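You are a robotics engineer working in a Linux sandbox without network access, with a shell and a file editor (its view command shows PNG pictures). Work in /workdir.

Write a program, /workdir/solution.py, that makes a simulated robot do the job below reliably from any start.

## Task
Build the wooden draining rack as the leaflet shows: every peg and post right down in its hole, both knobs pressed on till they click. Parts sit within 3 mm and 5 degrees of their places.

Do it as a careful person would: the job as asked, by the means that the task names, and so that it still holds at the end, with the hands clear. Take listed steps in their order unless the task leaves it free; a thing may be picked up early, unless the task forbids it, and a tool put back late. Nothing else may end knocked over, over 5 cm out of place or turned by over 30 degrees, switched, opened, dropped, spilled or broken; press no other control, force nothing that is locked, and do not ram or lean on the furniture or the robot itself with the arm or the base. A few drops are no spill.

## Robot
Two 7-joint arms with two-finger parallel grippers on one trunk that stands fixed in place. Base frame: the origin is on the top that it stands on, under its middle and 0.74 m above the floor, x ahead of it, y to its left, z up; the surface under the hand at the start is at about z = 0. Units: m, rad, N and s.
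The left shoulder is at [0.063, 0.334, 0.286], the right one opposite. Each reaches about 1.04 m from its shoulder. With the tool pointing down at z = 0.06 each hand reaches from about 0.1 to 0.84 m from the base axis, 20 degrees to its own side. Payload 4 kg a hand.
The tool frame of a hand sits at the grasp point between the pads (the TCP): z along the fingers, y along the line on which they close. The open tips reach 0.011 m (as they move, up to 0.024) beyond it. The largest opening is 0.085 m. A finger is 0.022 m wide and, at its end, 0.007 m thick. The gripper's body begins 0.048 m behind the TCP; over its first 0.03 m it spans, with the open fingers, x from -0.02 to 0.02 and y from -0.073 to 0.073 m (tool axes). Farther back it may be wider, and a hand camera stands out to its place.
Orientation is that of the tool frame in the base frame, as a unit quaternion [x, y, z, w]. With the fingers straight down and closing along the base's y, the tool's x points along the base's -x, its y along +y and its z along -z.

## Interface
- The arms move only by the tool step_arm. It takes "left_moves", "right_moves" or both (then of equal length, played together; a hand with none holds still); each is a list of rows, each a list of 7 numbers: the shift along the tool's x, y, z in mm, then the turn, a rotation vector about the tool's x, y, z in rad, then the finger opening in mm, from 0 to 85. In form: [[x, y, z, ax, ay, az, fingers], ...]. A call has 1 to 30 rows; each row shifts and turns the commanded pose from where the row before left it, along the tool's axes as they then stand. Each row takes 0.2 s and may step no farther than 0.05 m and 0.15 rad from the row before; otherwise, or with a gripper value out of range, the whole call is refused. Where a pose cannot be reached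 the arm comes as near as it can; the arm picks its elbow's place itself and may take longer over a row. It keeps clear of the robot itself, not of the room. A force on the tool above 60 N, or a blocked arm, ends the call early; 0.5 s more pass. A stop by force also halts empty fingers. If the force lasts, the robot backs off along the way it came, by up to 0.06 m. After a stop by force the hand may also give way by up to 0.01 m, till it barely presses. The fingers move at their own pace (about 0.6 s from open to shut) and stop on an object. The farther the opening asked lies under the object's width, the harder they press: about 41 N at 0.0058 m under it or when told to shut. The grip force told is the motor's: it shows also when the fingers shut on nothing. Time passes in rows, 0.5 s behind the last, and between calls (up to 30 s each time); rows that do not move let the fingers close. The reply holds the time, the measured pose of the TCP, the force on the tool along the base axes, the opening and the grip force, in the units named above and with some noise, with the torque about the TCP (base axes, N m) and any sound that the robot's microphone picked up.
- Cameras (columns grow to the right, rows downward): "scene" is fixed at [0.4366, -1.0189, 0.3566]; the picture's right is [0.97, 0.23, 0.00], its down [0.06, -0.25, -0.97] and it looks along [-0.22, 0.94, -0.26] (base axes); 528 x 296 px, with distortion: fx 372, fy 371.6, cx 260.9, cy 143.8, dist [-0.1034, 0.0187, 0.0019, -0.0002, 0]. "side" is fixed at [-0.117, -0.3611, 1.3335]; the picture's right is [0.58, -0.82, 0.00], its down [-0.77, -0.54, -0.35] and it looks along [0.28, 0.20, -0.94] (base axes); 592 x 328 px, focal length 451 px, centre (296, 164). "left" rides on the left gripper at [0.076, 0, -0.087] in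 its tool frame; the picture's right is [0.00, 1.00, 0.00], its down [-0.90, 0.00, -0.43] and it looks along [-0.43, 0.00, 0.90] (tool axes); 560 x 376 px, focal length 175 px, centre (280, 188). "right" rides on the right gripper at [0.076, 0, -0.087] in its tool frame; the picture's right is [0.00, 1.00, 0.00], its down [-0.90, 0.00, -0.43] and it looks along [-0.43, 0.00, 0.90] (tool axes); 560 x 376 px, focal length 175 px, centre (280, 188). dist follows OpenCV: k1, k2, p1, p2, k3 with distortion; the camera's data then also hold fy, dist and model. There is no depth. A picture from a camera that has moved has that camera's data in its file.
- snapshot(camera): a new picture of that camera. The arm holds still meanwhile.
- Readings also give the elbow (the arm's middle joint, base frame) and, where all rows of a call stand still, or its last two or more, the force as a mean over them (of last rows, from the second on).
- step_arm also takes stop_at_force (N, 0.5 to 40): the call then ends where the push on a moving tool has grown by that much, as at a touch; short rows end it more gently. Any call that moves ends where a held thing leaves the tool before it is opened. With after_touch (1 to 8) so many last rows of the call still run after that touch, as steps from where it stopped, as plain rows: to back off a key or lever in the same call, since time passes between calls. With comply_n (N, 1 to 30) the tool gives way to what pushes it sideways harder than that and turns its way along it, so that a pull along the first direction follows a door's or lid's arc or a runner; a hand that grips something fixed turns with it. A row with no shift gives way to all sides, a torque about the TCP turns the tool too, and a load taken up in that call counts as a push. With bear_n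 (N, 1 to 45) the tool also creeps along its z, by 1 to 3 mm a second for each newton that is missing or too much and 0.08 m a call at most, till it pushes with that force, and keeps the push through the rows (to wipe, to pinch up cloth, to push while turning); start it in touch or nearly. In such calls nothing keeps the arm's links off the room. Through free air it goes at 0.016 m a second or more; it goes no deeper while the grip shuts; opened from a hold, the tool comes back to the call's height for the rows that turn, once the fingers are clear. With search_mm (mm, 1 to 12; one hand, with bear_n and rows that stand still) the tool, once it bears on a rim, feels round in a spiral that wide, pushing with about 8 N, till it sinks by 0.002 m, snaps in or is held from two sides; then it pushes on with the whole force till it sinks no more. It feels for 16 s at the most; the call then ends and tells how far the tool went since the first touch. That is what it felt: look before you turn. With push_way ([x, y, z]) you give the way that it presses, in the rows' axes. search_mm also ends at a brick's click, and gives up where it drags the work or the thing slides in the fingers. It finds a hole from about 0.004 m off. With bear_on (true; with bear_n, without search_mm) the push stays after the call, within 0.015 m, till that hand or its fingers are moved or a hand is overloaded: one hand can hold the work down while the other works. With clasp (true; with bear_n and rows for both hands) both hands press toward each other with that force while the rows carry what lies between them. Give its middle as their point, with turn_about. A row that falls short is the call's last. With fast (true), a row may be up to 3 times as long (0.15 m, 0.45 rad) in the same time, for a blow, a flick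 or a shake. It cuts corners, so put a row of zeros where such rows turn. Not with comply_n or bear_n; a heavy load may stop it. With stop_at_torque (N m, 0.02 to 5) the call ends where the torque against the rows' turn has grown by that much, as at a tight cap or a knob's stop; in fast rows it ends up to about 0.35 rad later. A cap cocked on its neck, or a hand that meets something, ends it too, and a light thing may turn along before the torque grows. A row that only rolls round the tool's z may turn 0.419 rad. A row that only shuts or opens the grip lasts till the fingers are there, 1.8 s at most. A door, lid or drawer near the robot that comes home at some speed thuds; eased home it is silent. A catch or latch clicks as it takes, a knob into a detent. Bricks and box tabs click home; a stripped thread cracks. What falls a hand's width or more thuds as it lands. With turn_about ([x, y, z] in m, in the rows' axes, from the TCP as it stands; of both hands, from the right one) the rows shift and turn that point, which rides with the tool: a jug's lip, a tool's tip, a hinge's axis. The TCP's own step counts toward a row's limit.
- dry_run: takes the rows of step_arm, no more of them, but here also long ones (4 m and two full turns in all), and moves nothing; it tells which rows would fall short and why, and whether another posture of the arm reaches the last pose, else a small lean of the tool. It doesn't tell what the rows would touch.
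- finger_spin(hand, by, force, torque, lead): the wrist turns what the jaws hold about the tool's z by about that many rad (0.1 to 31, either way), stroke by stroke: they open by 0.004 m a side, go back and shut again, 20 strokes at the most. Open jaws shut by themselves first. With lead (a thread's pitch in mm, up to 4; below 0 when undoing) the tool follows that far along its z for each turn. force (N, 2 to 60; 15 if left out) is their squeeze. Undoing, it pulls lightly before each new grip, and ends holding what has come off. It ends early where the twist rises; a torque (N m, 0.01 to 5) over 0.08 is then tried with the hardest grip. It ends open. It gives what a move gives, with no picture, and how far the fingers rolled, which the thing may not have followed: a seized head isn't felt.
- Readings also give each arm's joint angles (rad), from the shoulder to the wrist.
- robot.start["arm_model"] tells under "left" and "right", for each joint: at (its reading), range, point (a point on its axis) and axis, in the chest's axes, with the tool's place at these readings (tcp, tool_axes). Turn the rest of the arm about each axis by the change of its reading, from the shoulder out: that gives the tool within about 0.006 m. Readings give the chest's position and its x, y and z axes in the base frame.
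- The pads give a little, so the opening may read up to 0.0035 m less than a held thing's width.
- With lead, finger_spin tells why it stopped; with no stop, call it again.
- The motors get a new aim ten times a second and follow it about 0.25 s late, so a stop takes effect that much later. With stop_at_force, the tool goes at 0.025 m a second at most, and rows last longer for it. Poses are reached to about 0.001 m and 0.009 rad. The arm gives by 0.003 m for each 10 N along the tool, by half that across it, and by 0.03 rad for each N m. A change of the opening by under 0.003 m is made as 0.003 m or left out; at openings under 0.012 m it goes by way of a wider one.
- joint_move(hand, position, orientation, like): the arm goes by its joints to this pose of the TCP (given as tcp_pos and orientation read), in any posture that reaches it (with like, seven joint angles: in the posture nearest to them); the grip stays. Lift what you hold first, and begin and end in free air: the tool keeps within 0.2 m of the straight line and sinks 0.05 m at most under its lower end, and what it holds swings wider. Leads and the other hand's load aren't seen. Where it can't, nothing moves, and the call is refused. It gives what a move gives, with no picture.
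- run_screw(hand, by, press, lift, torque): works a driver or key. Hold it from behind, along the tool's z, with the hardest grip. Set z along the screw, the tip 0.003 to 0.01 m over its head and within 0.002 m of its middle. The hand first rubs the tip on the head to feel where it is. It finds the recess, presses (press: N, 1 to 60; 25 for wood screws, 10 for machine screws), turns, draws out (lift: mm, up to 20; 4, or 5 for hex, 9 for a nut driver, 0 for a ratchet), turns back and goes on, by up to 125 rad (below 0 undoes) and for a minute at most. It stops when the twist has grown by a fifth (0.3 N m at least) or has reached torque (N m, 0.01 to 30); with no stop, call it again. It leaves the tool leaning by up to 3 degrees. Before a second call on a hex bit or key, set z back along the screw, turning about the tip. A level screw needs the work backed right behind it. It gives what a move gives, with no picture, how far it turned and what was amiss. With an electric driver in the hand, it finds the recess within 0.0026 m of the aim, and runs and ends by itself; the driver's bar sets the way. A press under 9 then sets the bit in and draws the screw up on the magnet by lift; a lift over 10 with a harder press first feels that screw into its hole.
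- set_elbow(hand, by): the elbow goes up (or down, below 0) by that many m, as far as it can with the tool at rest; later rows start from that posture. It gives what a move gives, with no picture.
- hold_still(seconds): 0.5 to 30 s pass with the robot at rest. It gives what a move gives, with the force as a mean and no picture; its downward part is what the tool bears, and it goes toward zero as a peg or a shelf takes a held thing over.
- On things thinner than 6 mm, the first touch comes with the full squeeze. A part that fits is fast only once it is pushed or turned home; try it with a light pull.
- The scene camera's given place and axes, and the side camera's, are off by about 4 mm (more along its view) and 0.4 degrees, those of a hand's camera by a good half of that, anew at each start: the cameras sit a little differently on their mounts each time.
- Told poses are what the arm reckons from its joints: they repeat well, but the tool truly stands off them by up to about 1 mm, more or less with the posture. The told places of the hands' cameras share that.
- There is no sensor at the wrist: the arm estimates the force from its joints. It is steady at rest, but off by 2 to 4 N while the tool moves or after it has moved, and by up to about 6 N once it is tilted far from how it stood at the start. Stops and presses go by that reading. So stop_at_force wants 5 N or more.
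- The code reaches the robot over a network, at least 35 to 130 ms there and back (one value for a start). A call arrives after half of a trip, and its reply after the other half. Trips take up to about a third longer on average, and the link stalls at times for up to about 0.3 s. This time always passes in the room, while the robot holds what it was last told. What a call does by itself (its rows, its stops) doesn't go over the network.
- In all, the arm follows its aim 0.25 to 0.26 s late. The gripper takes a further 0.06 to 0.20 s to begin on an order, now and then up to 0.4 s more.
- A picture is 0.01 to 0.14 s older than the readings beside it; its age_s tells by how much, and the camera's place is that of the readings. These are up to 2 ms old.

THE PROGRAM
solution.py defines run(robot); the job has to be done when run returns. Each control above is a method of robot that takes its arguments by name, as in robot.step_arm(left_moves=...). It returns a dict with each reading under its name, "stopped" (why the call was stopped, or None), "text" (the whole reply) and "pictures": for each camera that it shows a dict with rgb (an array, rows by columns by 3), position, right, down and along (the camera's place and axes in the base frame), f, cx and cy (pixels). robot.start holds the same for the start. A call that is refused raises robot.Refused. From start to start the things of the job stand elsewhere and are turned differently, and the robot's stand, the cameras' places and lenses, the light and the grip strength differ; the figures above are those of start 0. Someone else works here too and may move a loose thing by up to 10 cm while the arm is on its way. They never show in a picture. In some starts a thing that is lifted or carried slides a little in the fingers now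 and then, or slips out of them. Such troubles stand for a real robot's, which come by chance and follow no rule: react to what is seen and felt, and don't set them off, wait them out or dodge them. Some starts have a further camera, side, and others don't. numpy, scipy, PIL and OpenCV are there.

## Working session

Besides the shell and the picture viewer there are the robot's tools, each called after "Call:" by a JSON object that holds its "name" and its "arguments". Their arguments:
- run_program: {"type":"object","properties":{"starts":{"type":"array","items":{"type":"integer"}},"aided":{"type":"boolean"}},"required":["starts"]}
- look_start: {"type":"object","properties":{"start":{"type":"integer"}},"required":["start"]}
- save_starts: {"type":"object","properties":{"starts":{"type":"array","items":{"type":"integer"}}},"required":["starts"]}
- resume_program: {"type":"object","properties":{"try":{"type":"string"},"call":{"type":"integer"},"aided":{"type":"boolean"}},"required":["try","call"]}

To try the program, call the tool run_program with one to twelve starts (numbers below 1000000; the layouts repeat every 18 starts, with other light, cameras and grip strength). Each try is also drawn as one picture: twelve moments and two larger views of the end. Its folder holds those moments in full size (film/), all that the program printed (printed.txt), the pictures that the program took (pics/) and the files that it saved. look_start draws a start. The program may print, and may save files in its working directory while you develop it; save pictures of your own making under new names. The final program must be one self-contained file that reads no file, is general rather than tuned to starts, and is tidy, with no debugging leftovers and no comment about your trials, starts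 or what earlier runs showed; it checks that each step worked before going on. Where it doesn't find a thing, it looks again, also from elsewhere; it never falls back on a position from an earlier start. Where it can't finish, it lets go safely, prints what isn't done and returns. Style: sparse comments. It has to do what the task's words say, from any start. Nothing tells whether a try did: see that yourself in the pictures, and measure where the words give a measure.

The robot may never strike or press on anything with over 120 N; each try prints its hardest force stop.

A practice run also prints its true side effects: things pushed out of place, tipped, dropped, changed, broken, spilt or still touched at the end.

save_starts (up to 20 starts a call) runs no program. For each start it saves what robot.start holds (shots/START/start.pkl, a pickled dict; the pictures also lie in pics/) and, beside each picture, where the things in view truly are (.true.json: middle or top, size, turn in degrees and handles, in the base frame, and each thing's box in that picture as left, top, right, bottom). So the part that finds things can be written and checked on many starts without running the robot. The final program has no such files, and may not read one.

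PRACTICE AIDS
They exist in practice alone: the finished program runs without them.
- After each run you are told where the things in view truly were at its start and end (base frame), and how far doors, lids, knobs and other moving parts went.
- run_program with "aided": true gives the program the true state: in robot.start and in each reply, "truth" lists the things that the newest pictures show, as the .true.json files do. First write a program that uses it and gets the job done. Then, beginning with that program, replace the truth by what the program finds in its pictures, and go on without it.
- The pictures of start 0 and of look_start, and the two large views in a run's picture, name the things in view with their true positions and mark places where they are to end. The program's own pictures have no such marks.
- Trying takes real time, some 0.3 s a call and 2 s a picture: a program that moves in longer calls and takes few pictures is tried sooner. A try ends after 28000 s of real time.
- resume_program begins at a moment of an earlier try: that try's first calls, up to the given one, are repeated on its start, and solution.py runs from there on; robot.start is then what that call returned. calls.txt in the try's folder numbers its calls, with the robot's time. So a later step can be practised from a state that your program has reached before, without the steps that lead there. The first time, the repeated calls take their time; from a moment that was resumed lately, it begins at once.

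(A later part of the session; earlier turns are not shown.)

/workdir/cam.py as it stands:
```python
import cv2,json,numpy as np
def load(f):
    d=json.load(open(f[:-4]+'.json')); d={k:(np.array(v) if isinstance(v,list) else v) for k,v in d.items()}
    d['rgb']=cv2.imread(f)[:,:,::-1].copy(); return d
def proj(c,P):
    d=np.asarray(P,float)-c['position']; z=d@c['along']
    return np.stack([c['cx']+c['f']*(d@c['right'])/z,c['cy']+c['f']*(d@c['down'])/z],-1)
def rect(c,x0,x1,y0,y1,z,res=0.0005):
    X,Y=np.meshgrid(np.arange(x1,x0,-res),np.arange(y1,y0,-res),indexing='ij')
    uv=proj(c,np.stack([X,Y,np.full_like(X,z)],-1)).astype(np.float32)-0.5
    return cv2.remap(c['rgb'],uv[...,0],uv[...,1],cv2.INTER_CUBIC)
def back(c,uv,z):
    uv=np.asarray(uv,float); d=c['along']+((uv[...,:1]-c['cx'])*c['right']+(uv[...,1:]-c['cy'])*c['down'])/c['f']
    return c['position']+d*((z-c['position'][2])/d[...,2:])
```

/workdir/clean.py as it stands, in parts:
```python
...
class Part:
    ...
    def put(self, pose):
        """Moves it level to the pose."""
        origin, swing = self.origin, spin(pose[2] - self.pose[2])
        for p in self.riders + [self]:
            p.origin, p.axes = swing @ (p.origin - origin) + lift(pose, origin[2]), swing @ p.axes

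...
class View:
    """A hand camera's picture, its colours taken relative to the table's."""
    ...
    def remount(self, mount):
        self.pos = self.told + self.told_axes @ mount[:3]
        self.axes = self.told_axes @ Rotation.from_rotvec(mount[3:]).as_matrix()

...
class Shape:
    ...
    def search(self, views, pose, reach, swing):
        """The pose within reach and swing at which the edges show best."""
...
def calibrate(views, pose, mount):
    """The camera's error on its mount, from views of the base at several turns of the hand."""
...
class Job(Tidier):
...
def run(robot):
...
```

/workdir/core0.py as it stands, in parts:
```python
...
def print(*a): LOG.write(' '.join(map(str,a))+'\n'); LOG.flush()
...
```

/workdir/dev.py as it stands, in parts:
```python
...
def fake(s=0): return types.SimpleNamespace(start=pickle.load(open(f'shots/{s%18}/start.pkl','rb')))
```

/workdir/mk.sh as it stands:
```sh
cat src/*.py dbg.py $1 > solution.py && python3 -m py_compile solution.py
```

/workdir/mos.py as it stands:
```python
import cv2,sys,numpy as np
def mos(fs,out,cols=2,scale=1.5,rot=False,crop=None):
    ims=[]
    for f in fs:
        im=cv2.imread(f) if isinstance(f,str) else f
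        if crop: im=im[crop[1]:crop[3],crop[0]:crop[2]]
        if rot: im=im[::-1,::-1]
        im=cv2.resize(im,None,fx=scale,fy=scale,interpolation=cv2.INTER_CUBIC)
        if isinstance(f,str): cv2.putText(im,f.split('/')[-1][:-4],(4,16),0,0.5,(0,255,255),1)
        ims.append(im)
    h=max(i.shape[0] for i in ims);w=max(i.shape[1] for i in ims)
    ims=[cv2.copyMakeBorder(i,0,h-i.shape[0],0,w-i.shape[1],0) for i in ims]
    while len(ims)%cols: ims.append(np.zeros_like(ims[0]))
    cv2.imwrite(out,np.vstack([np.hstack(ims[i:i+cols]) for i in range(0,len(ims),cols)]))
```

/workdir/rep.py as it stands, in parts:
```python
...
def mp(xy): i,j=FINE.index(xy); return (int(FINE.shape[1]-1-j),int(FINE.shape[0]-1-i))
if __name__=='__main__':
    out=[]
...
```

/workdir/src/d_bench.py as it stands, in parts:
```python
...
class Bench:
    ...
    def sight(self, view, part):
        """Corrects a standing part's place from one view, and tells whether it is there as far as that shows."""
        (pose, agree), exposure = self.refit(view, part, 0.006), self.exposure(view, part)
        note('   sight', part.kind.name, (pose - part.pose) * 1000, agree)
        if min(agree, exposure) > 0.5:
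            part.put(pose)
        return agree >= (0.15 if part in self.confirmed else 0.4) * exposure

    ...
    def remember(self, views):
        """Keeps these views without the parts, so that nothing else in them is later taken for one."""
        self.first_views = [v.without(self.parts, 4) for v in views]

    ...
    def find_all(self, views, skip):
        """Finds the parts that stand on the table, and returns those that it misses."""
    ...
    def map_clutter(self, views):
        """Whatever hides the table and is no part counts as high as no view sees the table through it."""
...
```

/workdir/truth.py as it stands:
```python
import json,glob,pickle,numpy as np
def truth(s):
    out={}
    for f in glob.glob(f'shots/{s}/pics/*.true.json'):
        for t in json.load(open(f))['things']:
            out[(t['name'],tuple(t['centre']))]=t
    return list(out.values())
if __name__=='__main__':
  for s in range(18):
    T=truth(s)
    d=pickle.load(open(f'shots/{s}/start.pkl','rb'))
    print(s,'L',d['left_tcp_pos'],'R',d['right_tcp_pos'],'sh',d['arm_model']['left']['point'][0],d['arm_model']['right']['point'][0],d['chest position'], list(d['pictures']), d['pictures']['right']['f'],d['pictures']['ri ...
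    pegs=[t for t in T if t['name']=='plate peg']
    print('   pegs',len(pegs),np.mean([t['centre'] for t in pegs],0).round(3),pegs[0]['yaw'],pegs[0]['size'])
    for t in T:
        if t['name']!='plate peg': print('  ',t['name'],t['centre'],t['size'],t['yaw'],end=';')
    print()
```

```bash
cd /workdir && cp solution.py clean_039.py && sh mk.sh && head -c 1500 runs/039_start2026/calls.txt; echo; sed -n 195,290p runs/039_start2026/calls.txt | cut -c1-220
```

```text
1 0.9 s step_arm
2 1.9 s step_arm
3 2.0 s dry_run
4 6.5 s step_arm
5 10.8 s step_arm
6 10.9 s dry_run
7 14.5 s step_arm
8 18.0 s step_arm
9 21.4 s step_arm
10 21.5 s dry_run
11 25.5 s step_arm
12 27.7 s step_arm
13 27.7 s snapshot
14 27.9 s dry_run
15 30.8 s step_arm
16 30.8 s snapshot
17 30.9 s dry_run
18 34.3 s step_arm
19 34.3 s snapshot
20 34.4 s dry_run
21 37.8 s step_arm
22 37.8 s snapshot
23 38.1 s dry_run
24 42.5 s step_arm
25 46.7 s step_arm
26 46.8 s dry_run
27 50.7 s step_arm
28 52.9 s step_arm
29 52.9 s snapshot
30 53.0 s dry_run
31 55.8 s step_arm
32 55.9 s snapshot
33 56.0 s dry_run
34 59.4 s step_arm
35 59.5 s snapshot
36 59.6 s dry_run
37 63.0 s step_arm
38 65.4 s set_elbow
39 65.4 s snapshot
40 70.6 s dry_run
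41 73.4 s step_arm
42 79.6 s step_arm
43 79.6 s snapshot
44 79.7 s dry_run
45 83.5 s step_arm
46 83.5 s snapshot
47 83.7 s dry_run
48 87.4 s step_arm
49 87.5 s snapshot
50 87.7 s dry_run
51 91.9 s step_arm
52 95.9 s step_arm
53 96.0 s dry_run
54 99.5 s step_arm
55 102.9 s step_arm
56 110.7 s step_arm
57 110.8 s snapshot
58 110.9 s dry_run
59 114.7 s step_arm
60 114.7 s snapshot
61 114.8 s dry_run
62 118.6 s step_arm
63 118.6 s snapshot
64 119.8 s dry_run
65 119.9 s dry_run
66 123.7 s step_arm
67 123.7 s snapshot
68 124.5 s step_arm
69 124.5 s snapshot
70 125.3 s step_arm
71 129.4 s step_arm
72 130.7 s step_arm
73 131.9 s step_arm
74 132.0 s dry_run
75 134.9 s step_arm
76 135.0 s snapshot
77 135.1 s snapshot
78 137.1 s step_arm
79 137.2 s snapshot
80 138.
195 289.2 s dry_run
196 292.6 s step_arm
197 292.6 s snapshot
198 292.7 s dry_run
199 296.1 s step_arm
200 296.1 s snapshot
201 296.4 s dry_run
202 300.7 s step_arm
203 305.1 s step_arm
204 305.2 s dry_run
205 308.3 s step_arm
206 311.5 s step_arm
207 311.5 s snapshot
208 311.6 s dry_run
209 315.6 s step_arm
210 315.6 s snapshot
211 315.8 s dry_run
212 319.7 s step_arm
213 322.3 s set_elbow
214 322.4 s snapshot
215 322.7 s dry_run
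216 323.6 s step_arm
217 323.7 s snapshot
218 323.8 s dry_run
219 327.8 s step_arm
220 327.8 s snapshot
221 327.9 s dry_run
222 331.9 s step_arm
223 331.9 s snapshot
224 332.1 s dry_run
225 335.4 s step_arm
226 335.5 s snapshot
227 336.3 s step_arm
228 336.3 s snapshot
229 337.6 s step_arm
230 339.2 s step_arm
231 340.9 s step_arm
232 342.1 s step_arm
233 343.1 s step_arm
234 343.1 s snapshot
235 343.2 s dry_run
236 347.2 s step_arm
237 351.0 s step_arm
238 351.0 s snapshot
239 351.1 s dry_run
240 354.0 s step_arm
241 354.1 s snapshot
242 354.2 s dry_run
243 357.5 s step_arm
244 357.6 s snapshot
245 357.7 s dry_run
246 361.1 s step_arm
247 361.1 s snapshot
248 361.2 s dry_run
249 365.6 s step_arm
250 369.9 s step_arm
251 370.0 s dry_run
252 374.0 s step_arm
253 376.1 s step_arm
254 376.2 s snapshot
255 376.3 s dry_run
256 379.2 s step_arm
257 379.3 s snapshot
258 379.4 s dry_run
259 382.7 s step_arm
260 382.8 s snapshot
261 382.9 s dry_run
262 386.2 s step_arm
263 386.3 s snapshot
264 386.5 s dry_run
265 389.5 s step_arm
266 393.6 s step_arm
267 393.6 s snapshot
268 393.7 s dry_run
269 397.7 s step_arm
270 397.8 s snapshot
271 397.8 s dry_run
272 401.8 s step_arm
273 401.9 s snapshot
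274 402.2 s dry_run
275 403.6 s step_arm
276 403.6 s snapshot
277 403.7 s dry_run
278 407.7 s step_arm
279 407.8 s snapshot
280 407.8 s dry_run
281 411.8 s step_arm
282 411.9 s snapshot
283 412.4 s dry_run
284 415.3 s step_arm
285 415.4 s snapshot
286 415.5 s dry_run
287 419.6 s step_arm
288 419.7 s snapshot
289 419.8 s dry_run
290 423.7 s step_arm
```

Call:
{"name": "run_program", "arguments": {"starts": [2029,2026,2025]}}

```text
start 2029: the program ran to its end; ended at 700 s after 494 calls; force stops 0; side effects: none; picture: runs/040_start2029/film.png
truly, at the start (base frame, m): rack base middle [0.243, -0.004, 0.015], turned -34.0 degrees; plate peg middle [0.252, 0.208, 0.056], turned -86.0 degrees; plate peg middle [0.249, 0.253, 0.056], turned -86.0 degrees; plate peg middle [0.297, 0.212, 0.056], turned -86.0 degrees; plate peg middle [0.294, 0.256, 0.056], turned -86.0 degrees; plate peg middle [0.342, 0.215, 0.056], turned -86.0 degrees; plate peg middle [0.339, 0.26, 0.056], turned -86.0 degrees; plate peg middle [0.387, 0.218, 0.056], turned -86.0 degrees; plate peg middle [0.384, 0.263, 0.056], turned -86.0 degrees; rail post middle [0.432, 0.221, 0.089], turned -86.0 degrees; rail post middle [0.429, 0.266, 0.089], turned -86.0 degrees; cloth rail middle [0.487, -0.079, 0.007], turned -87.0 degrees; cutlery pot middle [0.339, -0.262, 0.048], turned 14.0 degrees; rail knob middle [0.326, -0.181, 0.013], turned -158.0 degrees; rail knob middle [0.207, -0.226, 0.013], turned -71.0 degrees; rack leaflet middle [0.624, 0.079, 0.133], turned -90.0 degrees
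truly, at the end (base frame, m): rack base middle [0.243, -0.004, 0.015], turned -34.0 degrees; plate peg middle [0.189, -0.023, 0.058], turned -76.0 degrees; plate peg middle [0.221, -0.045, 0.058], turned -130.0 degrees; plate peg middle [0.123, 0.022, 0.058], turned -153.0 degrees; plate peg middle [0.156, 0.0, 0.058], turned -159.0 degrees; plate peg middle [0.221, 0.025, 0.058], turned 178.0 degrees; plate peg middle [0.254, 0.003, 0.058], turned 156.0 degrees; plate peg middle [0.155, 0.07, 0.058], turned -131.0 degrees; plate peg middle [0.188, 0.048, 0.058], turned 153.0 degrees; rail post middle [0.167, 0.111, 0.091], turned -53.0 degrees; rail post middle [0.379, -0.033, 0.091], turned -124.0 degrees; cloth rail middle [0.273, 0.038, 0.152], turned -34.0 degrees; cutlery pot middle [0.302, -0.069, 0.058], turned -156.0 degrees; rail knob middle [0.167, 0.111, 0.172], turned 18.0 degrees; rail knob middle [0.379, -0.033, 0.172], turned 158.0 degrees; plinth ring middle [0.273, -0.765, 0.007], turned -90.0 degrees
truly, parts that move: white pizza box lid flap turns from 90 (shut) to 0 (open) degrees: 0 at the start, 0 to 0 on the way, 0 at the end

start 2026: the program ran to its end; ended at 683 s after 500 calls; force stops 0; side effects: none; picture: runs/040_start2026/film.png
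truly, at the start (base frame, m): rack base middle [0.25, -0.014, 0.015], turned -21.0 degrees; plate peg middle [0.15, 0.169, 0.056], turned -79.0 degrees; plate peg middle [0.141, 0.213, 0.056], turned -79.0 degrees; plate peg middle [0.194, 0.177, 0.056], turned -79.0 degrees; plate peg middle [0.185, 0.221, 0.056], turned -79.0 degrees; plate peg middle [0.238, 0.186, 0.056], turned -79.0 degrees; plate peg middle [0.229, 0.23, 0.056], turned -79.0 degrees; plate peg middle [0.282, 0.195, 0.056], turned -79.0 degrees; plate peg middle [0.273, 0.239, 0.056], turned -79.0 degrees; rail post middle [0.326, 0.204, 0.089], turned -79.0 degrees; rail post middle [0.318, 0.248, 0.089], turned -79.0 degrees; cloth rail middle [0.467, -0.024, 0.007], turned -84.0 degrees; cutlery pot middle [0.364, -0.271, 0.048], turned -166.0 degrees; rail knob middle [0.229, -0.196, 0.013], turned 61.0 degrees; rail knob middle [0.187, -0.321, 0.013], turned -30.0 degrees; rack leaflet middle [0.631, 0.056, 0.133], turned -89.0 degrees
truly, at the end (base frame, m): rack base middle [0.25, -0.014, 0.015], turned -21.0 degrees; plate peg middle [0.2, -0.044, 0.058], turned -127.0 degrees; plate peg middle [0.237, -0.058, 0.058], turned -70.0 degrees; plate peg middle [0.126, -0.015, 0.058], turned -115.0 degrees; plate peg middle [0.163, -0.029, 0.058], turned -118.0 degrees; plate peg middle [0.222, 0.01, 0.058], turned -155.0 degrees; plate peg middle [0.259, -0.004, 0.058], turned -176.0 degrees; plate peg middle [0.147, 0.039, 0.058], turned -155.0 degrees; plate peg middle [0.184, 0.025, 0.058], turned 164.0 degrees; rail post middle [0.149, 0.081, 0.091], turned -79.0 degrees; rail post middle [0.388, -0.012, 0.091], turned 117.0 degrees; cloth rail middle [0.269, 0.035, 0.152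], turned 159.0 degrees; cutlery pot middle [0.322, -0.063, 0.058], turned 46.0 degrees; rail knob middle [0.149, 0.081, 0.172], turned 22.0 degrees; rail knob middle [0.388, -0.012, 0.172], turned -122.0 degrees; plinth ring middle [0.273, -0.765, 0.007], turned -90.0 degrees
truly, parts that move: white pizza box lid flap turns from 90 (shut) to 0 (open) degrees: 0 at the start, 0 to 0 on the way, 0 at the end

start 2025: the program ran to its end; ended at 950 s after 621 calls; force stops 0; side effects: none; picture: runs/040_start2025/film.png
truly, at the start (base frame, m): rack base middle [0.202, -0.075, 0.015], turned -88.0 degrees; plate peg middle [0.279, 0.228, 0.056], turned -123.0 degrees; plate peg middle [0.303, 0.266, 0.056], turned -123.0 degrees; plate peg middle [0.317, 0.204, 0.056], turned -123.0 degrees; plate peg middle [0.341, 0.242, 0.056], turned -123.0 degrees; plate peg middle [0.355, 0.179, 0.056], turned -123.0 degrees; plate peg middle [0.379, 0.217, 0.056], turned -123.0 degrees; plate peg middle [0.392, 0.155, 0.056], turned -123.0 degrees; plate peg middle [0.417, 0.193, 0.056], turned -123.0 degrees; rail post middle [0.43, 0.131, 0.089], turned -123.0 degrees; rail post middle [0.455, 0.168, 0.089], turned -123.0 degrees; cloth rail middle [0.416, -0.105, 0.007], turned -128.0 degrees; cutlery pot middle [0.341, -0.341, 0.048], turned -5.0 degrees; rail knob middle [0.201, -0.288, 0.013], turned -114.0 degrees; rail knob middle [0.334, -0.261, 0.013], turned -98.0 degrees; rack leaflet middle [0.637, -0.09, 0.133], turned -90.0 degrees
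truly, at the end (base frame, m): rack base middle [0.202, -0.075, 0.015], turned -88.0 degrees; plate peg middle [0.155, -0.042, 0.058], turned -156.0 degrees; plate peg middle [0.156, -0.082, 0.058], turned 152.0 degrees; plate peg middle [0.151, 0.038, 0.058], turned 105.0 degrees; plate peg middle [0.153, -0.002, 0.058], turned 157.0 degrees; plate peg middle [0.212, -0.04, 0.058], turned 128.0 degrees; plate peg middle [0.214, -0.08, 0.058], turned 84.0 degrees; plate peg middle [0.209, 0.041, 0.058], turned 145.0 degrees; plate peg middle [0.211, 0.0, 0.058], turned 78.0 degrees; rail post middle [0.249, 0.055, 0.091], turned -132.0 degrees; rail post middle [0.259, -0.201, 0.091], turned -169.0 degrees; cloth rail middle [0.254, -0.074, 0.152], turned -88.0 degrees; cutlery pot middle [0.185, -0.161, 0.058], turned 71.0 degrees; rail knob middle [0.259, -0.201, 0.172], turned -58.0 degrees; rail knob middle [0.249, 0.055, 0.172], turned -168.0 degrees; base seal middle [0.288, -0.58, 0.023], turned -90.0 degrees
truly, parts that move: white pizza box right lid wing turns from 90 (shut) to 0 (open) degrees: 0 at the start, 0 to 0 on the way, 0 at the end; white pizza box lid flap turns from 90 (shut) to 0 (open) degrees: 0 at the start, 0 to 0 on the way, 0 at the end
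Looking again: the rail slipped out of the fingers
Looking again: the post is not under the knob
```

```bash
cd /workdir && cat dev.py; head -60 runs/040_start2029/log.txt | grep -v "^      " | cut -c1-200; grep -v "^      " runs/040_start2029/log.txt | sed -n 1,90p | cut -c1-200; ls runs/039_start2029/pics/*.png | xargs -n1 basename | tr '\n' ' '
```

```text
import glob,json,sys,time,cv2,numpy as np,pickle,types
from cam import load
from mos import mos
from truth import truth
OFFLINE=True
for f in sorted(glob.glob('src/*.py'))+['dbg.py']: exec(compile(open(f).read(),f,'exec'))
def things(s):
    N={}
    for t in truth(s%18): N.setdefault(t['name'],[]).append(t)
    return N
def tp(t): return np.array([*t['centre'][:2],np.radians(t['yaw'])])
def fake(s=0): return types.SimpleNamespace(start=pickle.load(open(f'shots/{s%18}/start.pkl','rb')))
   dry left 7 every row is in reach
   dry right 13 every row is in reach
   dry right 7 every row is in reach
    look#1 r
   dry right 5 every row is in reach
    look#2 r
   dry right 6 every row is in reach
    look#3 r
   dry right 5 every row is in reach
    look#4 r
   dry right 10 every row is in reach
   dry left 7 every row is in reach
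    look#5 l
   dry left 5 every row is in reach
    look#6 l
   dry left 6 every row is in reach
    look#7 l
   dry left 5 every row is in reach
    look#8 l
   find base 0.832 [0.244 -0.003 -0.603] 0.923
   find base 0.832 [0.257 -0.009 2.547] 0.325
   find base 0.561 [0.278 -0.026 -0.603] 0.556
   find base 0.561 [0.270 -0.018 2.542] 0.306
   find base 0.533 [0.211 0.020 -0.601] 0.567
   find base 0.533 [0.206 0.028 2.556] 0.219
   face (-59.429 117.885)
   find holder 0.591 [0.340 0.237 0.068] 0.991
   face (-98.466 -71.113)
   find holder 0.394 [0.313 0.232 0.067] 0.671
   face (-28.287 -22.795)
   find holder 0.351 [0.376 0.239 0.068] 0.719
   find rail 0.818 [0.486 -0.079 -1.523] 0.748
   find rail 0.658 [0.483 -0.038 -1.520] 0.421
   find rail 0.642 [0.492 -0.125 -1.526] 0.401
   find pot 0.338 [0.340 -0.265 -0.000] 0.843
   find knob 0.867 [0.326 -0.181 -0.000] 1.000
   find knob 0.853 [0.207 -0.226 -0.000] 1.000
   find knob 0.853 [0.207 -0.226 -0.000] 1.000
   dry left 6 every row is in reach
   dry left 7 every row is in reach
   dry right 13 every row is in reach
   dry right 7 every row is in reach
    look#1 r
   dry right 5 every row is in reach
    look#2 r
   dry right 6 every row is in reach
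    look#3 r
   dry right 5 every row is in reach
    look#4 r
   dry right 10 every row is in reach
   dry left 7 every row is in reach
    look#5 l
   dry left 5 every row is in reach
    look#6 l
   dry left 6 every row is in reach
    look#7 l
   dry left 5 every row is in reach
    look#8 l
   find base 0.832 [0.244 -0.003 -0.603] 0.923
   find base 0.832 [0.257 -0.009 2.547] 0.325
   find base 0.561 [0.278 -0.026 -0.603] 0.556
   find base 0.561 [0.270 -0.018 2.542] 0.306
   find base 0.533 [0.211 0.020 -0.601] 0.567
   find base 0.533 [0.206 0.028 2.556] 0.219
   face (-59.429 117.885)
   find holder 0.591 [0.340 0.237 0.068] 0.991
   face (-98.466 -71.113)
   find holder 0.394 [0.313 0.232 0.067] 0.671
   face (-28.287 -22.795)
   find holder 0.351 [0.376 0.239 0.068] 0.719
   find rail 0.818 [0.486 -0.079 -1.523] 0.748
   find rail 0.658 [0.483 -0.038 -1.520] 0.421
   find rail 0.642 [0.492 -0.125 -1.526] 0.401
   find pot 0.338 [0.340 -0.265 -0.000] 0.843
   find knob 0.867 [0.326 -0.181 -0.000] 1.000
   find knob 0.853 [0.207 -0.226 -0.000] 1.000
   find knob 0.853 [0.207 -0.226 -0.000] 1.000
   dry left 6 every row is in reach
    look#9 l
   dry left 4 every row is in reach
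    look#10 l
   dry left 4 every row is in reach
    look#11 l
cal left 3 [1.3 1.4 -7.0 -3.0 -3.4 -1.8] [0.243 -0.005 -0.601]
   dry left 15 every row is in reach
   dry right 14 every row is in reach
    look#12 r
   dry right 5 every row is in reach
    look#13 r
   dry right 5 every row is in reach
    look#14 r
cal right 3 [0.815 0.361 0.062 1.419 -1.874 -0.914] [0.244 -0.004 -0.603]
   stayed base [-0.227 -0.376 -0.644] 0.967
   stayed holder [0.399 0.109 0.877] 1.000
   stayed rail [0.118 -0.964 1.862] 0.922
   stayed pot [-0.052 0.339 0.000] 0.832
   stayed knob [-0.018 0.024 0.000] 1.000
   stayed knob [0.022 0.059 0.000] 1.000
plan post 1.620 left 0.034 [0.431 0.220 0.130 -1.686 0.150] [0.169 0.111 0.132 -1.111 0.150]
   dry right 17 every row is in reach
   dry left 14 every row is in reach
   dry left 21 every row is in reach
    look#15 l
   sight holder [0.391 -0.343 0.978] 0.982
    look#16 l
   sight holder [-0.336 0.710 -2.116] 1.000
   dry left 9 every row is in reach
    look#17 l
   sight base [-1.426 -1.543 2.769] 0.964
    look#18 l
   sight base [0.360 0.348 0.725] 0.959
   gauge [0.232 -0.210 0.000] 0.749
    look#19 l
   gauge [-0.331 0.412 0.000] 1.000
   lowered (0 0) [0.585 -0.856 -0.299]
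RESULT post [1.557 -2.334 -1.399]
    look#20 l
   sight base [-0.382 0.501 0.803] 0.965
   shows post [0.191]
plan post 0.000 left 0.034 [0.429 0.266 0.130 -0.172 0.000] [0.378 -0.034 0.132 -0.853 0.000]
   dry left 10 every row is in reach
   dry left 17 every row is in reach
    look#21 l
   sight holder [-0.523 -0.718 0.452] 0.955
    look#22 l
   sight holder [0.802 0.193 0.437] 0.985
   dry left 8 every row is in reach
    look#23 l
   sight base [0.264 -0.257 -1.112] 0.963
000_left.png 000_right.png 000_scene.png 000_side.png 017_right.png 020_right.png 024_right.png 027_right.png 036_left.png 040_left.png 043_left.png 047_left.png 053_left.png 056_left.png 060_left.png 071_right.png 074_right.png 078_right.png 084_right.png 089_right.png 093_right.png 096_right.png 100_right.png 108_left.png 112_left.png 115_left.png 118_left.png 123_left.png 126_left.png 130_left.png 133_left.png 136_left.png 140_left.png 144_left.png 147_left.png 151_left.png 154_left.png 157_left.png 165_right.png 169_right.png 172_right.png 175_right.png 180_right.png 183_right.png 186_right.png 190_right.png 198_right.png 209_left.png 212_left.png 215_left.png 218_left.png 227_left.png 238_right.png 247_right.png 251_right.png 254_right.png 257_right.png 262_right.png 269_left.png 273_left.png 276_left.png 279_left.png 283_left.png 287_left.png 292_left.png 299_right.png 303_right.png 308_right.png 
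```

```bash
cd /workdir && cat > t_prep.py <<'EOF'
from dev import *
import dev
dev.VERBOSE=True
def pics(run):
    d=glob.glob('runs/'+run.replace('_','_start'))[0]
    return sorted((x for x in glob.glob(d+'/pics/*.png') if not x.split('/')[-1].startswith('000')),key=lambda x:int(x.split('/')[-1].split('_')[0]))
def prep(run):
    fs=pics(run); J=Job(fake()); B=J.bench; arms={a.name:a for a in J.arms}
    def mk(f):
        a=arms[f.split('_')[-1][:-4]]; c=load(f); v=View(c,0.085,a.mount); v.rgb=c['rgb']; v.arm=a; return v
    every=[mk(f) for f in fs[:8]]
    print(B.find_all(every,[])); B.map_clutter(every)
    allv=list(every)
    for k in (8,11):
        close=[mk(f) for f in fs[k:k+3]]; a=close[0].arm
        a.mount,pose=calibrate(close,B.base.pose,a.mount); print('cal',a.name,a.mount*1000,pose); B.base.put(pose)
        allv+=close
        for v in allv:
            if v.arm is a: v.remount(a.mount)
    print(B.find_all(every,[])); B.remember(every); B.map_clutter(allv)
    return J,fs,mk,every
if __name__=='__main__':
    J,fs,mk,every=prep(sys.argv[1]); B=J.bench
    print([ (p.kind.name,p.pose) for p in B.parts[:6]])
    print(B.sight(mk(fs[14]),B.holder))
EOF
PYTHONPATH=.:$PYTHONPATH python3 t_prep.py 039_2029
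```

```text
   find base 0.834 [0.244 -0.004 -0.604] 0.914
   find base 0.834 [0.257 -0.009 2.548] 0.328
   find base 0.560 [0.278 -0.026 -0.602] 0.552
   find base 0.560 [0.270 -0.019 2.543] 0.313
   find base 0.534 [0.211 0.020 -0.603] 0.563
   find base 0.534 [0.206 0.027 2.551] 0.227
   face (-60.551 131.877)
   find holder 0.589 [0.340 0.235 0.066] 0.983
   face (-99.866 -76.655)
   find holder 0.393 [0.311 0.234 0.066] 0.701
   face (-28.718 -17.616)
   find holder 0.350 [0.376 0.239 0.068] 0.728
   find rail 0.808 [0.486 -0.080 -1.522] 0.744
   find rail 0.653 [0.483 -0.050 -1.519] 0.422
   find rail 0.639 [0.491 -0.139 -1.530] 0.426
   find pot 0.345 [0.341 -0.265 0.000] 0.870
   find knob 0.858 [0.326 -0.181 0.000] 1.000
   find knob 0.845 [0.207 -0.226 -0.000] 1.000
   find knob 0.845 [0.207 -0.226 -0.000] 1.000
[]
cal left [ -25.865    5.08    -5.253   -4.368  144.933 -306.4  ] [ 0.244 -0.005 -0.261]
cal right [-3.428 17.152 13.024 58.372 -3.357 -0.738] [ 0.242 -0.008 -0.201]
   stayed base [12.1 -14.6 -54.9] 0.498
   stayed holder [-3.5 9.3 93.1] 0.185
   stayed rail [-7.6 3.9 -26.1] 0.676
   stayed pot [-3.0 5.0 0.0] 0.659
   stayed knob [-1.318 0.510 0.000] 1.000
   stayed knob [1.152 1.622 -0.000] 1.000
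   find base 0.568 [0.245 -0.000 -0.596] 0.735
   find base 0.568 [0.255 -0.004 2.548] 0.335
   find base 0.448 [0.281 -0.024 -0.594] 0.482
   find base 0.448 [0.269 -0.013 2.534] 0.284
   find base 0.373 [0.209 0.023 -0.592] 0.365
   find base 0.373 [0.191 0.018 2.547] 0.126
   face (-48.474 -31.726)
   find holder 0.359 [0.322 0.269 0.405] 0.569
   face (-70.506 -33.448)
   find holder 0.282 [0.363 0.285 0.400] 0.488
   face (-79.538 -19.182)
   find holder 0.277 [0.284 0.248 0.405] 0.734
[]
[('base', array([ 0.245, -0.   , -0.596])), ('holder', array([0.284, 0.248, 0.405])), ('rail', array([ 0.478, -0.076, -1.548])), ('pot', array([ 0.338, -0.26 ,  0.   ])), ('knob', array([ 0.325, -0.18 ,  0.   ])), ('knob', array([ 0.208, -0.224, -0.   ]))]
   sight holder [0.8 -6.8 -233.1] 0.022
False
```

```bash
cd /workdir && sed -n 120,245p src/b_vision.py; PYTHONPATH=.:$PYTHONPATH python3 - <<'EOF'
from t_prep import *
fs=pics('039_2029'); gs=pics('040_2029')
mos([cv2.imread(f) for f in fs[8:14]+gs[8:11]],'viz/a.png',3,1)
EOF
```

```text
    With by_hue its outline must show in colour too, which a shadow's edge does not.
    Bores that may be filled don't count in a search.
    """

    def __init__(self, size, bores=(), outline=1.0, level=0.0, by_hue=False, filled=False):
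        self.level, self.top = level, level + size[2]
        uv, normal, group = [], [], []
        for axis, s in itertools.product((0, 1), (-1, 1)):
            n = np.eye(2)[axis] * s
            run = np.linspace(-1, 1, int(size[1 - axis] / 0.008) + 4) * (size[1 - axis] / 2 - 0.004)
            uv.append(n * size[axis] / 2 + run[:, None] * np.eye(2)[1 - axis])
            normal.append(np.tile(n, (len(run), 1)))
            group += [-1] * len(run)
        for i, (u, v, r) in enumerate(bores):
            n = heading(np.linspace(0, 2 * np.pi, 20 if r < 0.02 else 40, endpoint=False))
            uv.append((u, v) + r * n)
            normal.append(n)
            group += [i] * len(n)
        self.uv, self.normal, self.group = np.vstack(uv), np.vstack(normal), np.array(group)
        self.weight = np.where(self.group < 0, outline, 1.0)
        self.hued, self.sought = (self.group < 0) * int(by_hue), (self.group < 0) | (not filled)

    def points(self, view, pose):
        xy, n = place(pose, self.uv), turn(self.normal, pose[2])
        side_seen = (self.group < 0) & (((view.pos[:2] - xy) * n).sum(1) > 0)
        return lift(xy, np.where(side_seen, self.level, self.top)), lift(n, 0.0)

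    def search(self, views, pose, reach, swing):
        """The pose within reach and swing at which the edges show best."""
        line = np.linspace(-reach, reach, 2 * min(int(reach / 0.0015), 7) + 1)
        shifts = lift(np.stack(np.meshgrid(line, line), -1).reshape(-1, 1, 2), 0.0)
        turns = np.linspace(-swing, swing, 2 * min(int(swing / 0.012), 5) + 1)
        score = np.zeros((len(turns), len(shifts)))
        for view in views:
            p, n = self.points(view, pose)
            images = [view.light + 1.5 * view.yellow, 0.3 * view.light + 2.2 * view.yellow]
            gy, gx = np.stack([np.gradient(cv2.GaussianBlur(i, (0, 0), 0.9)) * view.free for i in images], -1)
            d = view.project(p + 0.001 * n) - view.project(p)
            d /= norm(d)[:, None]
            for i, a in enumerate(turns):
                uv = np.round(view.project(lift(turn(p[:, :2] - pose[:2], a) + pose[:2], p[:, 2]) + shifts)).astype(int)
                u, v = np.clip(uv[..., 0], 0, gx.shape[1] - 1), np.clip(uv[..., 1], 0, gx.shape[0] - 1)
                rise = gx[v, u, self.hued] * d[:, 0] + gy[v, u, self.hued] * d[:, 1]
                score[i] += np.tanh(rise * (u == uv[..., 0]) * (v == uv[..., 1]) / 0.1) @ self.sought
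        i, k = np.unravel_index(score.argmax(), score.shape)
        return pose + [*shifts[k, 0, :2], turns[i]]

    def measure(self, view, pose, reach=2.0):
        p, n = self.points(view, pose)
        uv, rise = view.edges(view.grey, p, n, reach)
        contrast = rise / (view.pick(view.grey, uv) + 10)
        pixel = norm(p - view.pos) / view.f
        out, inner = (view.sample(view.yellow, p + s * pixel[:, None] * n) for s in (2, -2))
        no_shadow = np.maximum(step(out - inner, 0.02, 0.1), 1 - self.hued)
        return uv, p[:, 2], step(contrast, 0.025, 0.12) * self.weight * no_shadow, pixel

    def misfit(self, view, pose, seen):
        uv, z, _, pixel = seen
        off = view.back(uv, z)[:, :2] - place(pose, self.uv)
        return (off * turn(self.normal, pose[2])).sum(1) / pixel

    def fit(self, view, pose, reach, swing):
        """Refined pose, and the share of the edges in view that agree with it."""
        if reach:
            pose = self.search([view], pose, reach, swing)
        x, kind = np.r_[pose, 0, 0], (self.group >= 0).astype(int)
        for width in (2.5, 1.5):
            seen = self.measure(view, x[:3], width)

            def cost(y):
                off = self.misfit(view, y[:3], seen) - y[3:][kind]
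                return np.r_[off * seen[2], (y[:3] - pose) * (30, 30, 4), y[3:] * 2]
            x = least_squares(cost, x, loss='cauchy', f_scale=0.3, x_scale=[1e-3, 1e-3, 1e-2, 1, 1]).x
        shown = view.sees(self.points(view, x[:3])[0])
        agree = (abs(self.misfit(view, x[:3], seen) - x[3:][kind]) < 0.8) & (seen[2] > 0.1 * self.weight)
        return x[:3], (agree & shown).sum() / max(shown.sum(), 0.15 * len(self.uv))


BASE_SHAPE = Shape(BASE, BORES, 0.35)
SHAPES = {BOARD: BASE_SHAPE, BLOCK: Shape(HOLDER, SOCKET_BORES, 0.7, by_hue=True, filled=True),
          BAR: Shape(RAIL, RAIL_BORES, 0.6, by_hue=True)}


def calibrate(views, pose, mount):
    """The camera's error on its mount, from views of the base at several turns of the hand."""
    seen = []
    for v in views:
        own, _ = BASE_SHAPE.fit(v, pose, 0.012, 0.036)
        x = np.r_[mount, own]
        for width in (4.0, 2.5, 1.5):
            s = BASE_SHAPE.measure(v, x[6:], width)

            def single(y):
                v.remount(y[:6])
                return np.r_[BASE_SHAPE.misfit(v, y[6:], s) * s[2], (y[:6] - mount) * 60]
            x = least_squares(single, x, loss='cauchy', f_scale=0.3 * width, x_scale=1e-3).x
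            v.remount(x[:6])
        seen.append(BASE_SHAPE.measure(v, x[6:], 1.5))
    kind = (BASE_SHAPE.group >= 0).astype(int)

    def cost(y):
        parts = [y[:3] * 100, y[3:6] * 80]
        for v, s in zip(views, seen):
            v.remount(y[:6])
            parts.append((BASE_SHAPE.misfit(v, y[6:9], s) - y[9:][kind]) * s[2])
        return np.concatenate(parts)
    y = np.r_[mount, pose, 0, 0]
    for loss, scale in (('soft_l1', 1.0), ('cauchy', 0.35)):
        y = least_squares(cost, y, loss=loss, f_scale=scale, x_scale=[1e-3] * 9 + [1, 1]).x
    return y[:6], y[6:9]


def outline(view, solid):
    """Pixels along a convex solid's outline, their outward normals and the points there."""
    uv = view.project(solid)
    order = cv2.convexHull(uv.astype(np.float32), returnPoints=False)[:, 0]
    order = np.r_[order, order[0]]
    length = np.r_[0, np.cumsum(norm(np.diff(uv[order], axis=0)))]
    s = np.linspace(0, length[-1], int(min(length[-1], 400)), endpoint=False)
    i = np.searchsorted(length, s, 'right') - 1
    t = ((s - length[i]) / (length[i + 1] - length[i]))[:, None]
    a, b = order[i], order[i + 1]
    d = uv[b] - uv[a]
    normal = np.stack([d[:, 1], -d[:, 0]], 1) / norm(d)[:, None]
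    normal *= np.sign(((uv[a] - uv.mean(0)) * normal).sum(1))[:, None]
    depth = (solid - view.pos) @ view.axes[:, 2]
```

View /workdir/viz/a.png

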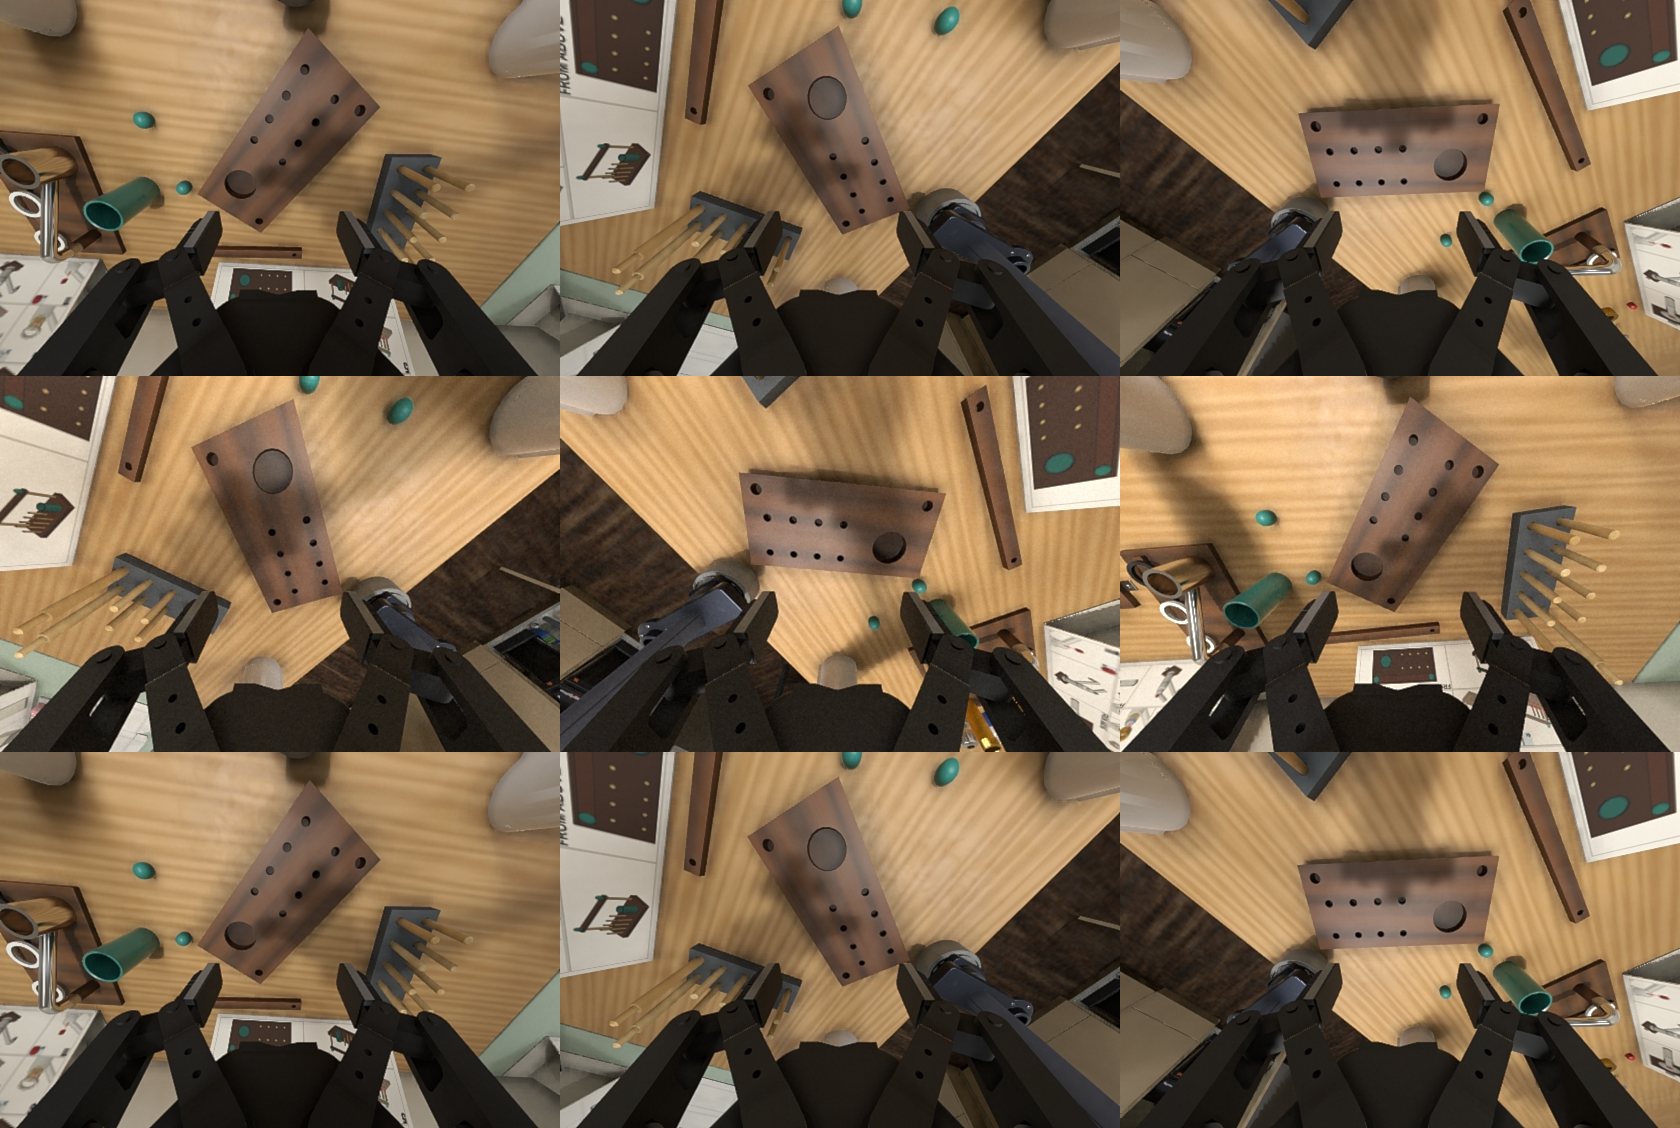

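```bash
cd /workdir && grep -n "least_squares" src/*.py; PYTHONPATH=.:$PYTHONPATH python3 - <<'EOF' 2>&1 | grep -v "find\|face"
from t_prep import *
import dev
fs=pics('039_2029'); J=Job(fake()); B=J.bench; arms={a.name:a for a in J.arms}
def mk(f):
    a=arms[f.split('_')[-1][:-4]]; c=load(f); v=View(c,0.085,a.mount); return v
every=[mk(f) for f in fs[:8]]; B.find_all(every,[])
ls=dev.least_squares
def spy(f,x,**k):
    r=ls(f,x,**k)
    if len(x)>5: print(len(x),k.get('loss'),r.nfev,r.status,round(r.cost,2),r.x*1000)
    return r
dev.least_squares=spy
calibrate([mk(f) for f in fs[8:11]],B.base.pose,np.zeros(6))
EOF
```

```text
src/a_geom.py:12:from scipy.optimize import least_squares, minimize
src/b_vision.py:192:            x = least_squares(cost, x, loss='cauchy', f_scale=0.3, x_scale=[1e-3, 1e-3, 1e-2, 1, 1]).x
src/b_vision.py:215:            x = least_squares(single, x, loss='cauchy', f_scale=0.3 * width, x_scale=1e-3).x
src/b_vision.py:228:        y = least_squares(cost, y, loss=loss, f_scale=scale, x_scale=[1e-3] * 9 + [1, 1]).x
9 cauchy 9 2 20.53 [   0.019    3.054   -7.09    -0.498   -5.894   -2.615  243.772   -6.396 -600.881]
9 cauchy 4 2 5.93 [   0.016    2.659   -7.101   -2.92    -4.634   -1.987  244.061   -5.958 -600.457]
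9 cauchy 4 2 5.16 [   0.011    1.89    -7.437   -3.862   -4.426   -1.639  243.487   -5.921 -600.492]
9 cauchy 9 2 26.27 [  -0.01     2.948   -6.71    -2.756   -0.119   -0.053  242.527   -3.688 -602.26 ]
9 cauchy 4 2 15.07 [  -0.009    2.648   -6.922   -3.213    0.653    0.317  242.395   -4.01  -602.17 ]
9 cauchy 5 2 11.5 [  -0.006    1.91    -7.403   -4.304    1.749    0.809  242.351   -4.682 -601.929]
9 cauchy 9 2 38.04 [   0.022    2.628   -5.896   -8.708   -1.494   -0.739  241.706   -7.555 -597.083]
9 cauchy 5 2 12.25 [   0.021    2.572   -6.643   -3.661   -2.042   -0.967  242.579   -6.09  -597.469]
9 cauchy 5 2 9.67 [   0.015    1.896   -7.043   -4.83    -2.921   -1.257  242.629   -5.567 -597.448]
11 soft_l1 10 2 24.5 [   0.744    1.166   -7.005   -4.323   -2.305   -7.912  243.314   -5.009 -593.603    8.14  -248.955]
11 cauchy 14 2 14.4 [ -25.865    5.08    -5.253   -4.368  144.933 -306.4    243.69    -5.291 -261.318   12.138 -253.101]
```

```bash
cd /workdir && grep -h "^cal " runs/0[2-4]*/log.txt | python3 -c "
import sys,re,numpy as np
X=np.array([[float(x) for x in re.search(r'\[(.*?)\]',l).group(1).split()] for l in sys.stdin]); print(X.shape); print(X.std(0)); print(np.sort(abs(X),0)[-12:])"; ls -d runs/0[3-4]*/ | wc -l; nproc
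```

```text
(174, 6)
[1.39920119 1.44785653 2.75281207 2.86045755 2.37632613 1.12254671]
[[2.566 2.637 5.    5.7   4.7   1.6  ]
 [2.6   2.696 5.1   5.7   4.8   1.625]
 [2.7   2.703 5.2   5.8   5.2   1.7  ]
 [2.704 2.8   5.8   5.9   5.2   1.729]
 [2.9   2.9   6.4   6.2   5.2   1.8  ]
 [3.    2.9   6.4   6.3   5.4   1.973]
 [3.    3.1   6.6   6.7   5.5   2.064]
 [3.    3.1   6.7   7.    5.6   2.3  ]
 [3.1   3.2   7.    7.4   5.6   2.319]
 [3.197 3.2   7.7   7.6   5.7   2.976]
 [3.2   3.5   7.9   7.6   6.1   3.238]
 [3.9   3.836 8.    7.7   6.2   9.3  ]]
69
2
```

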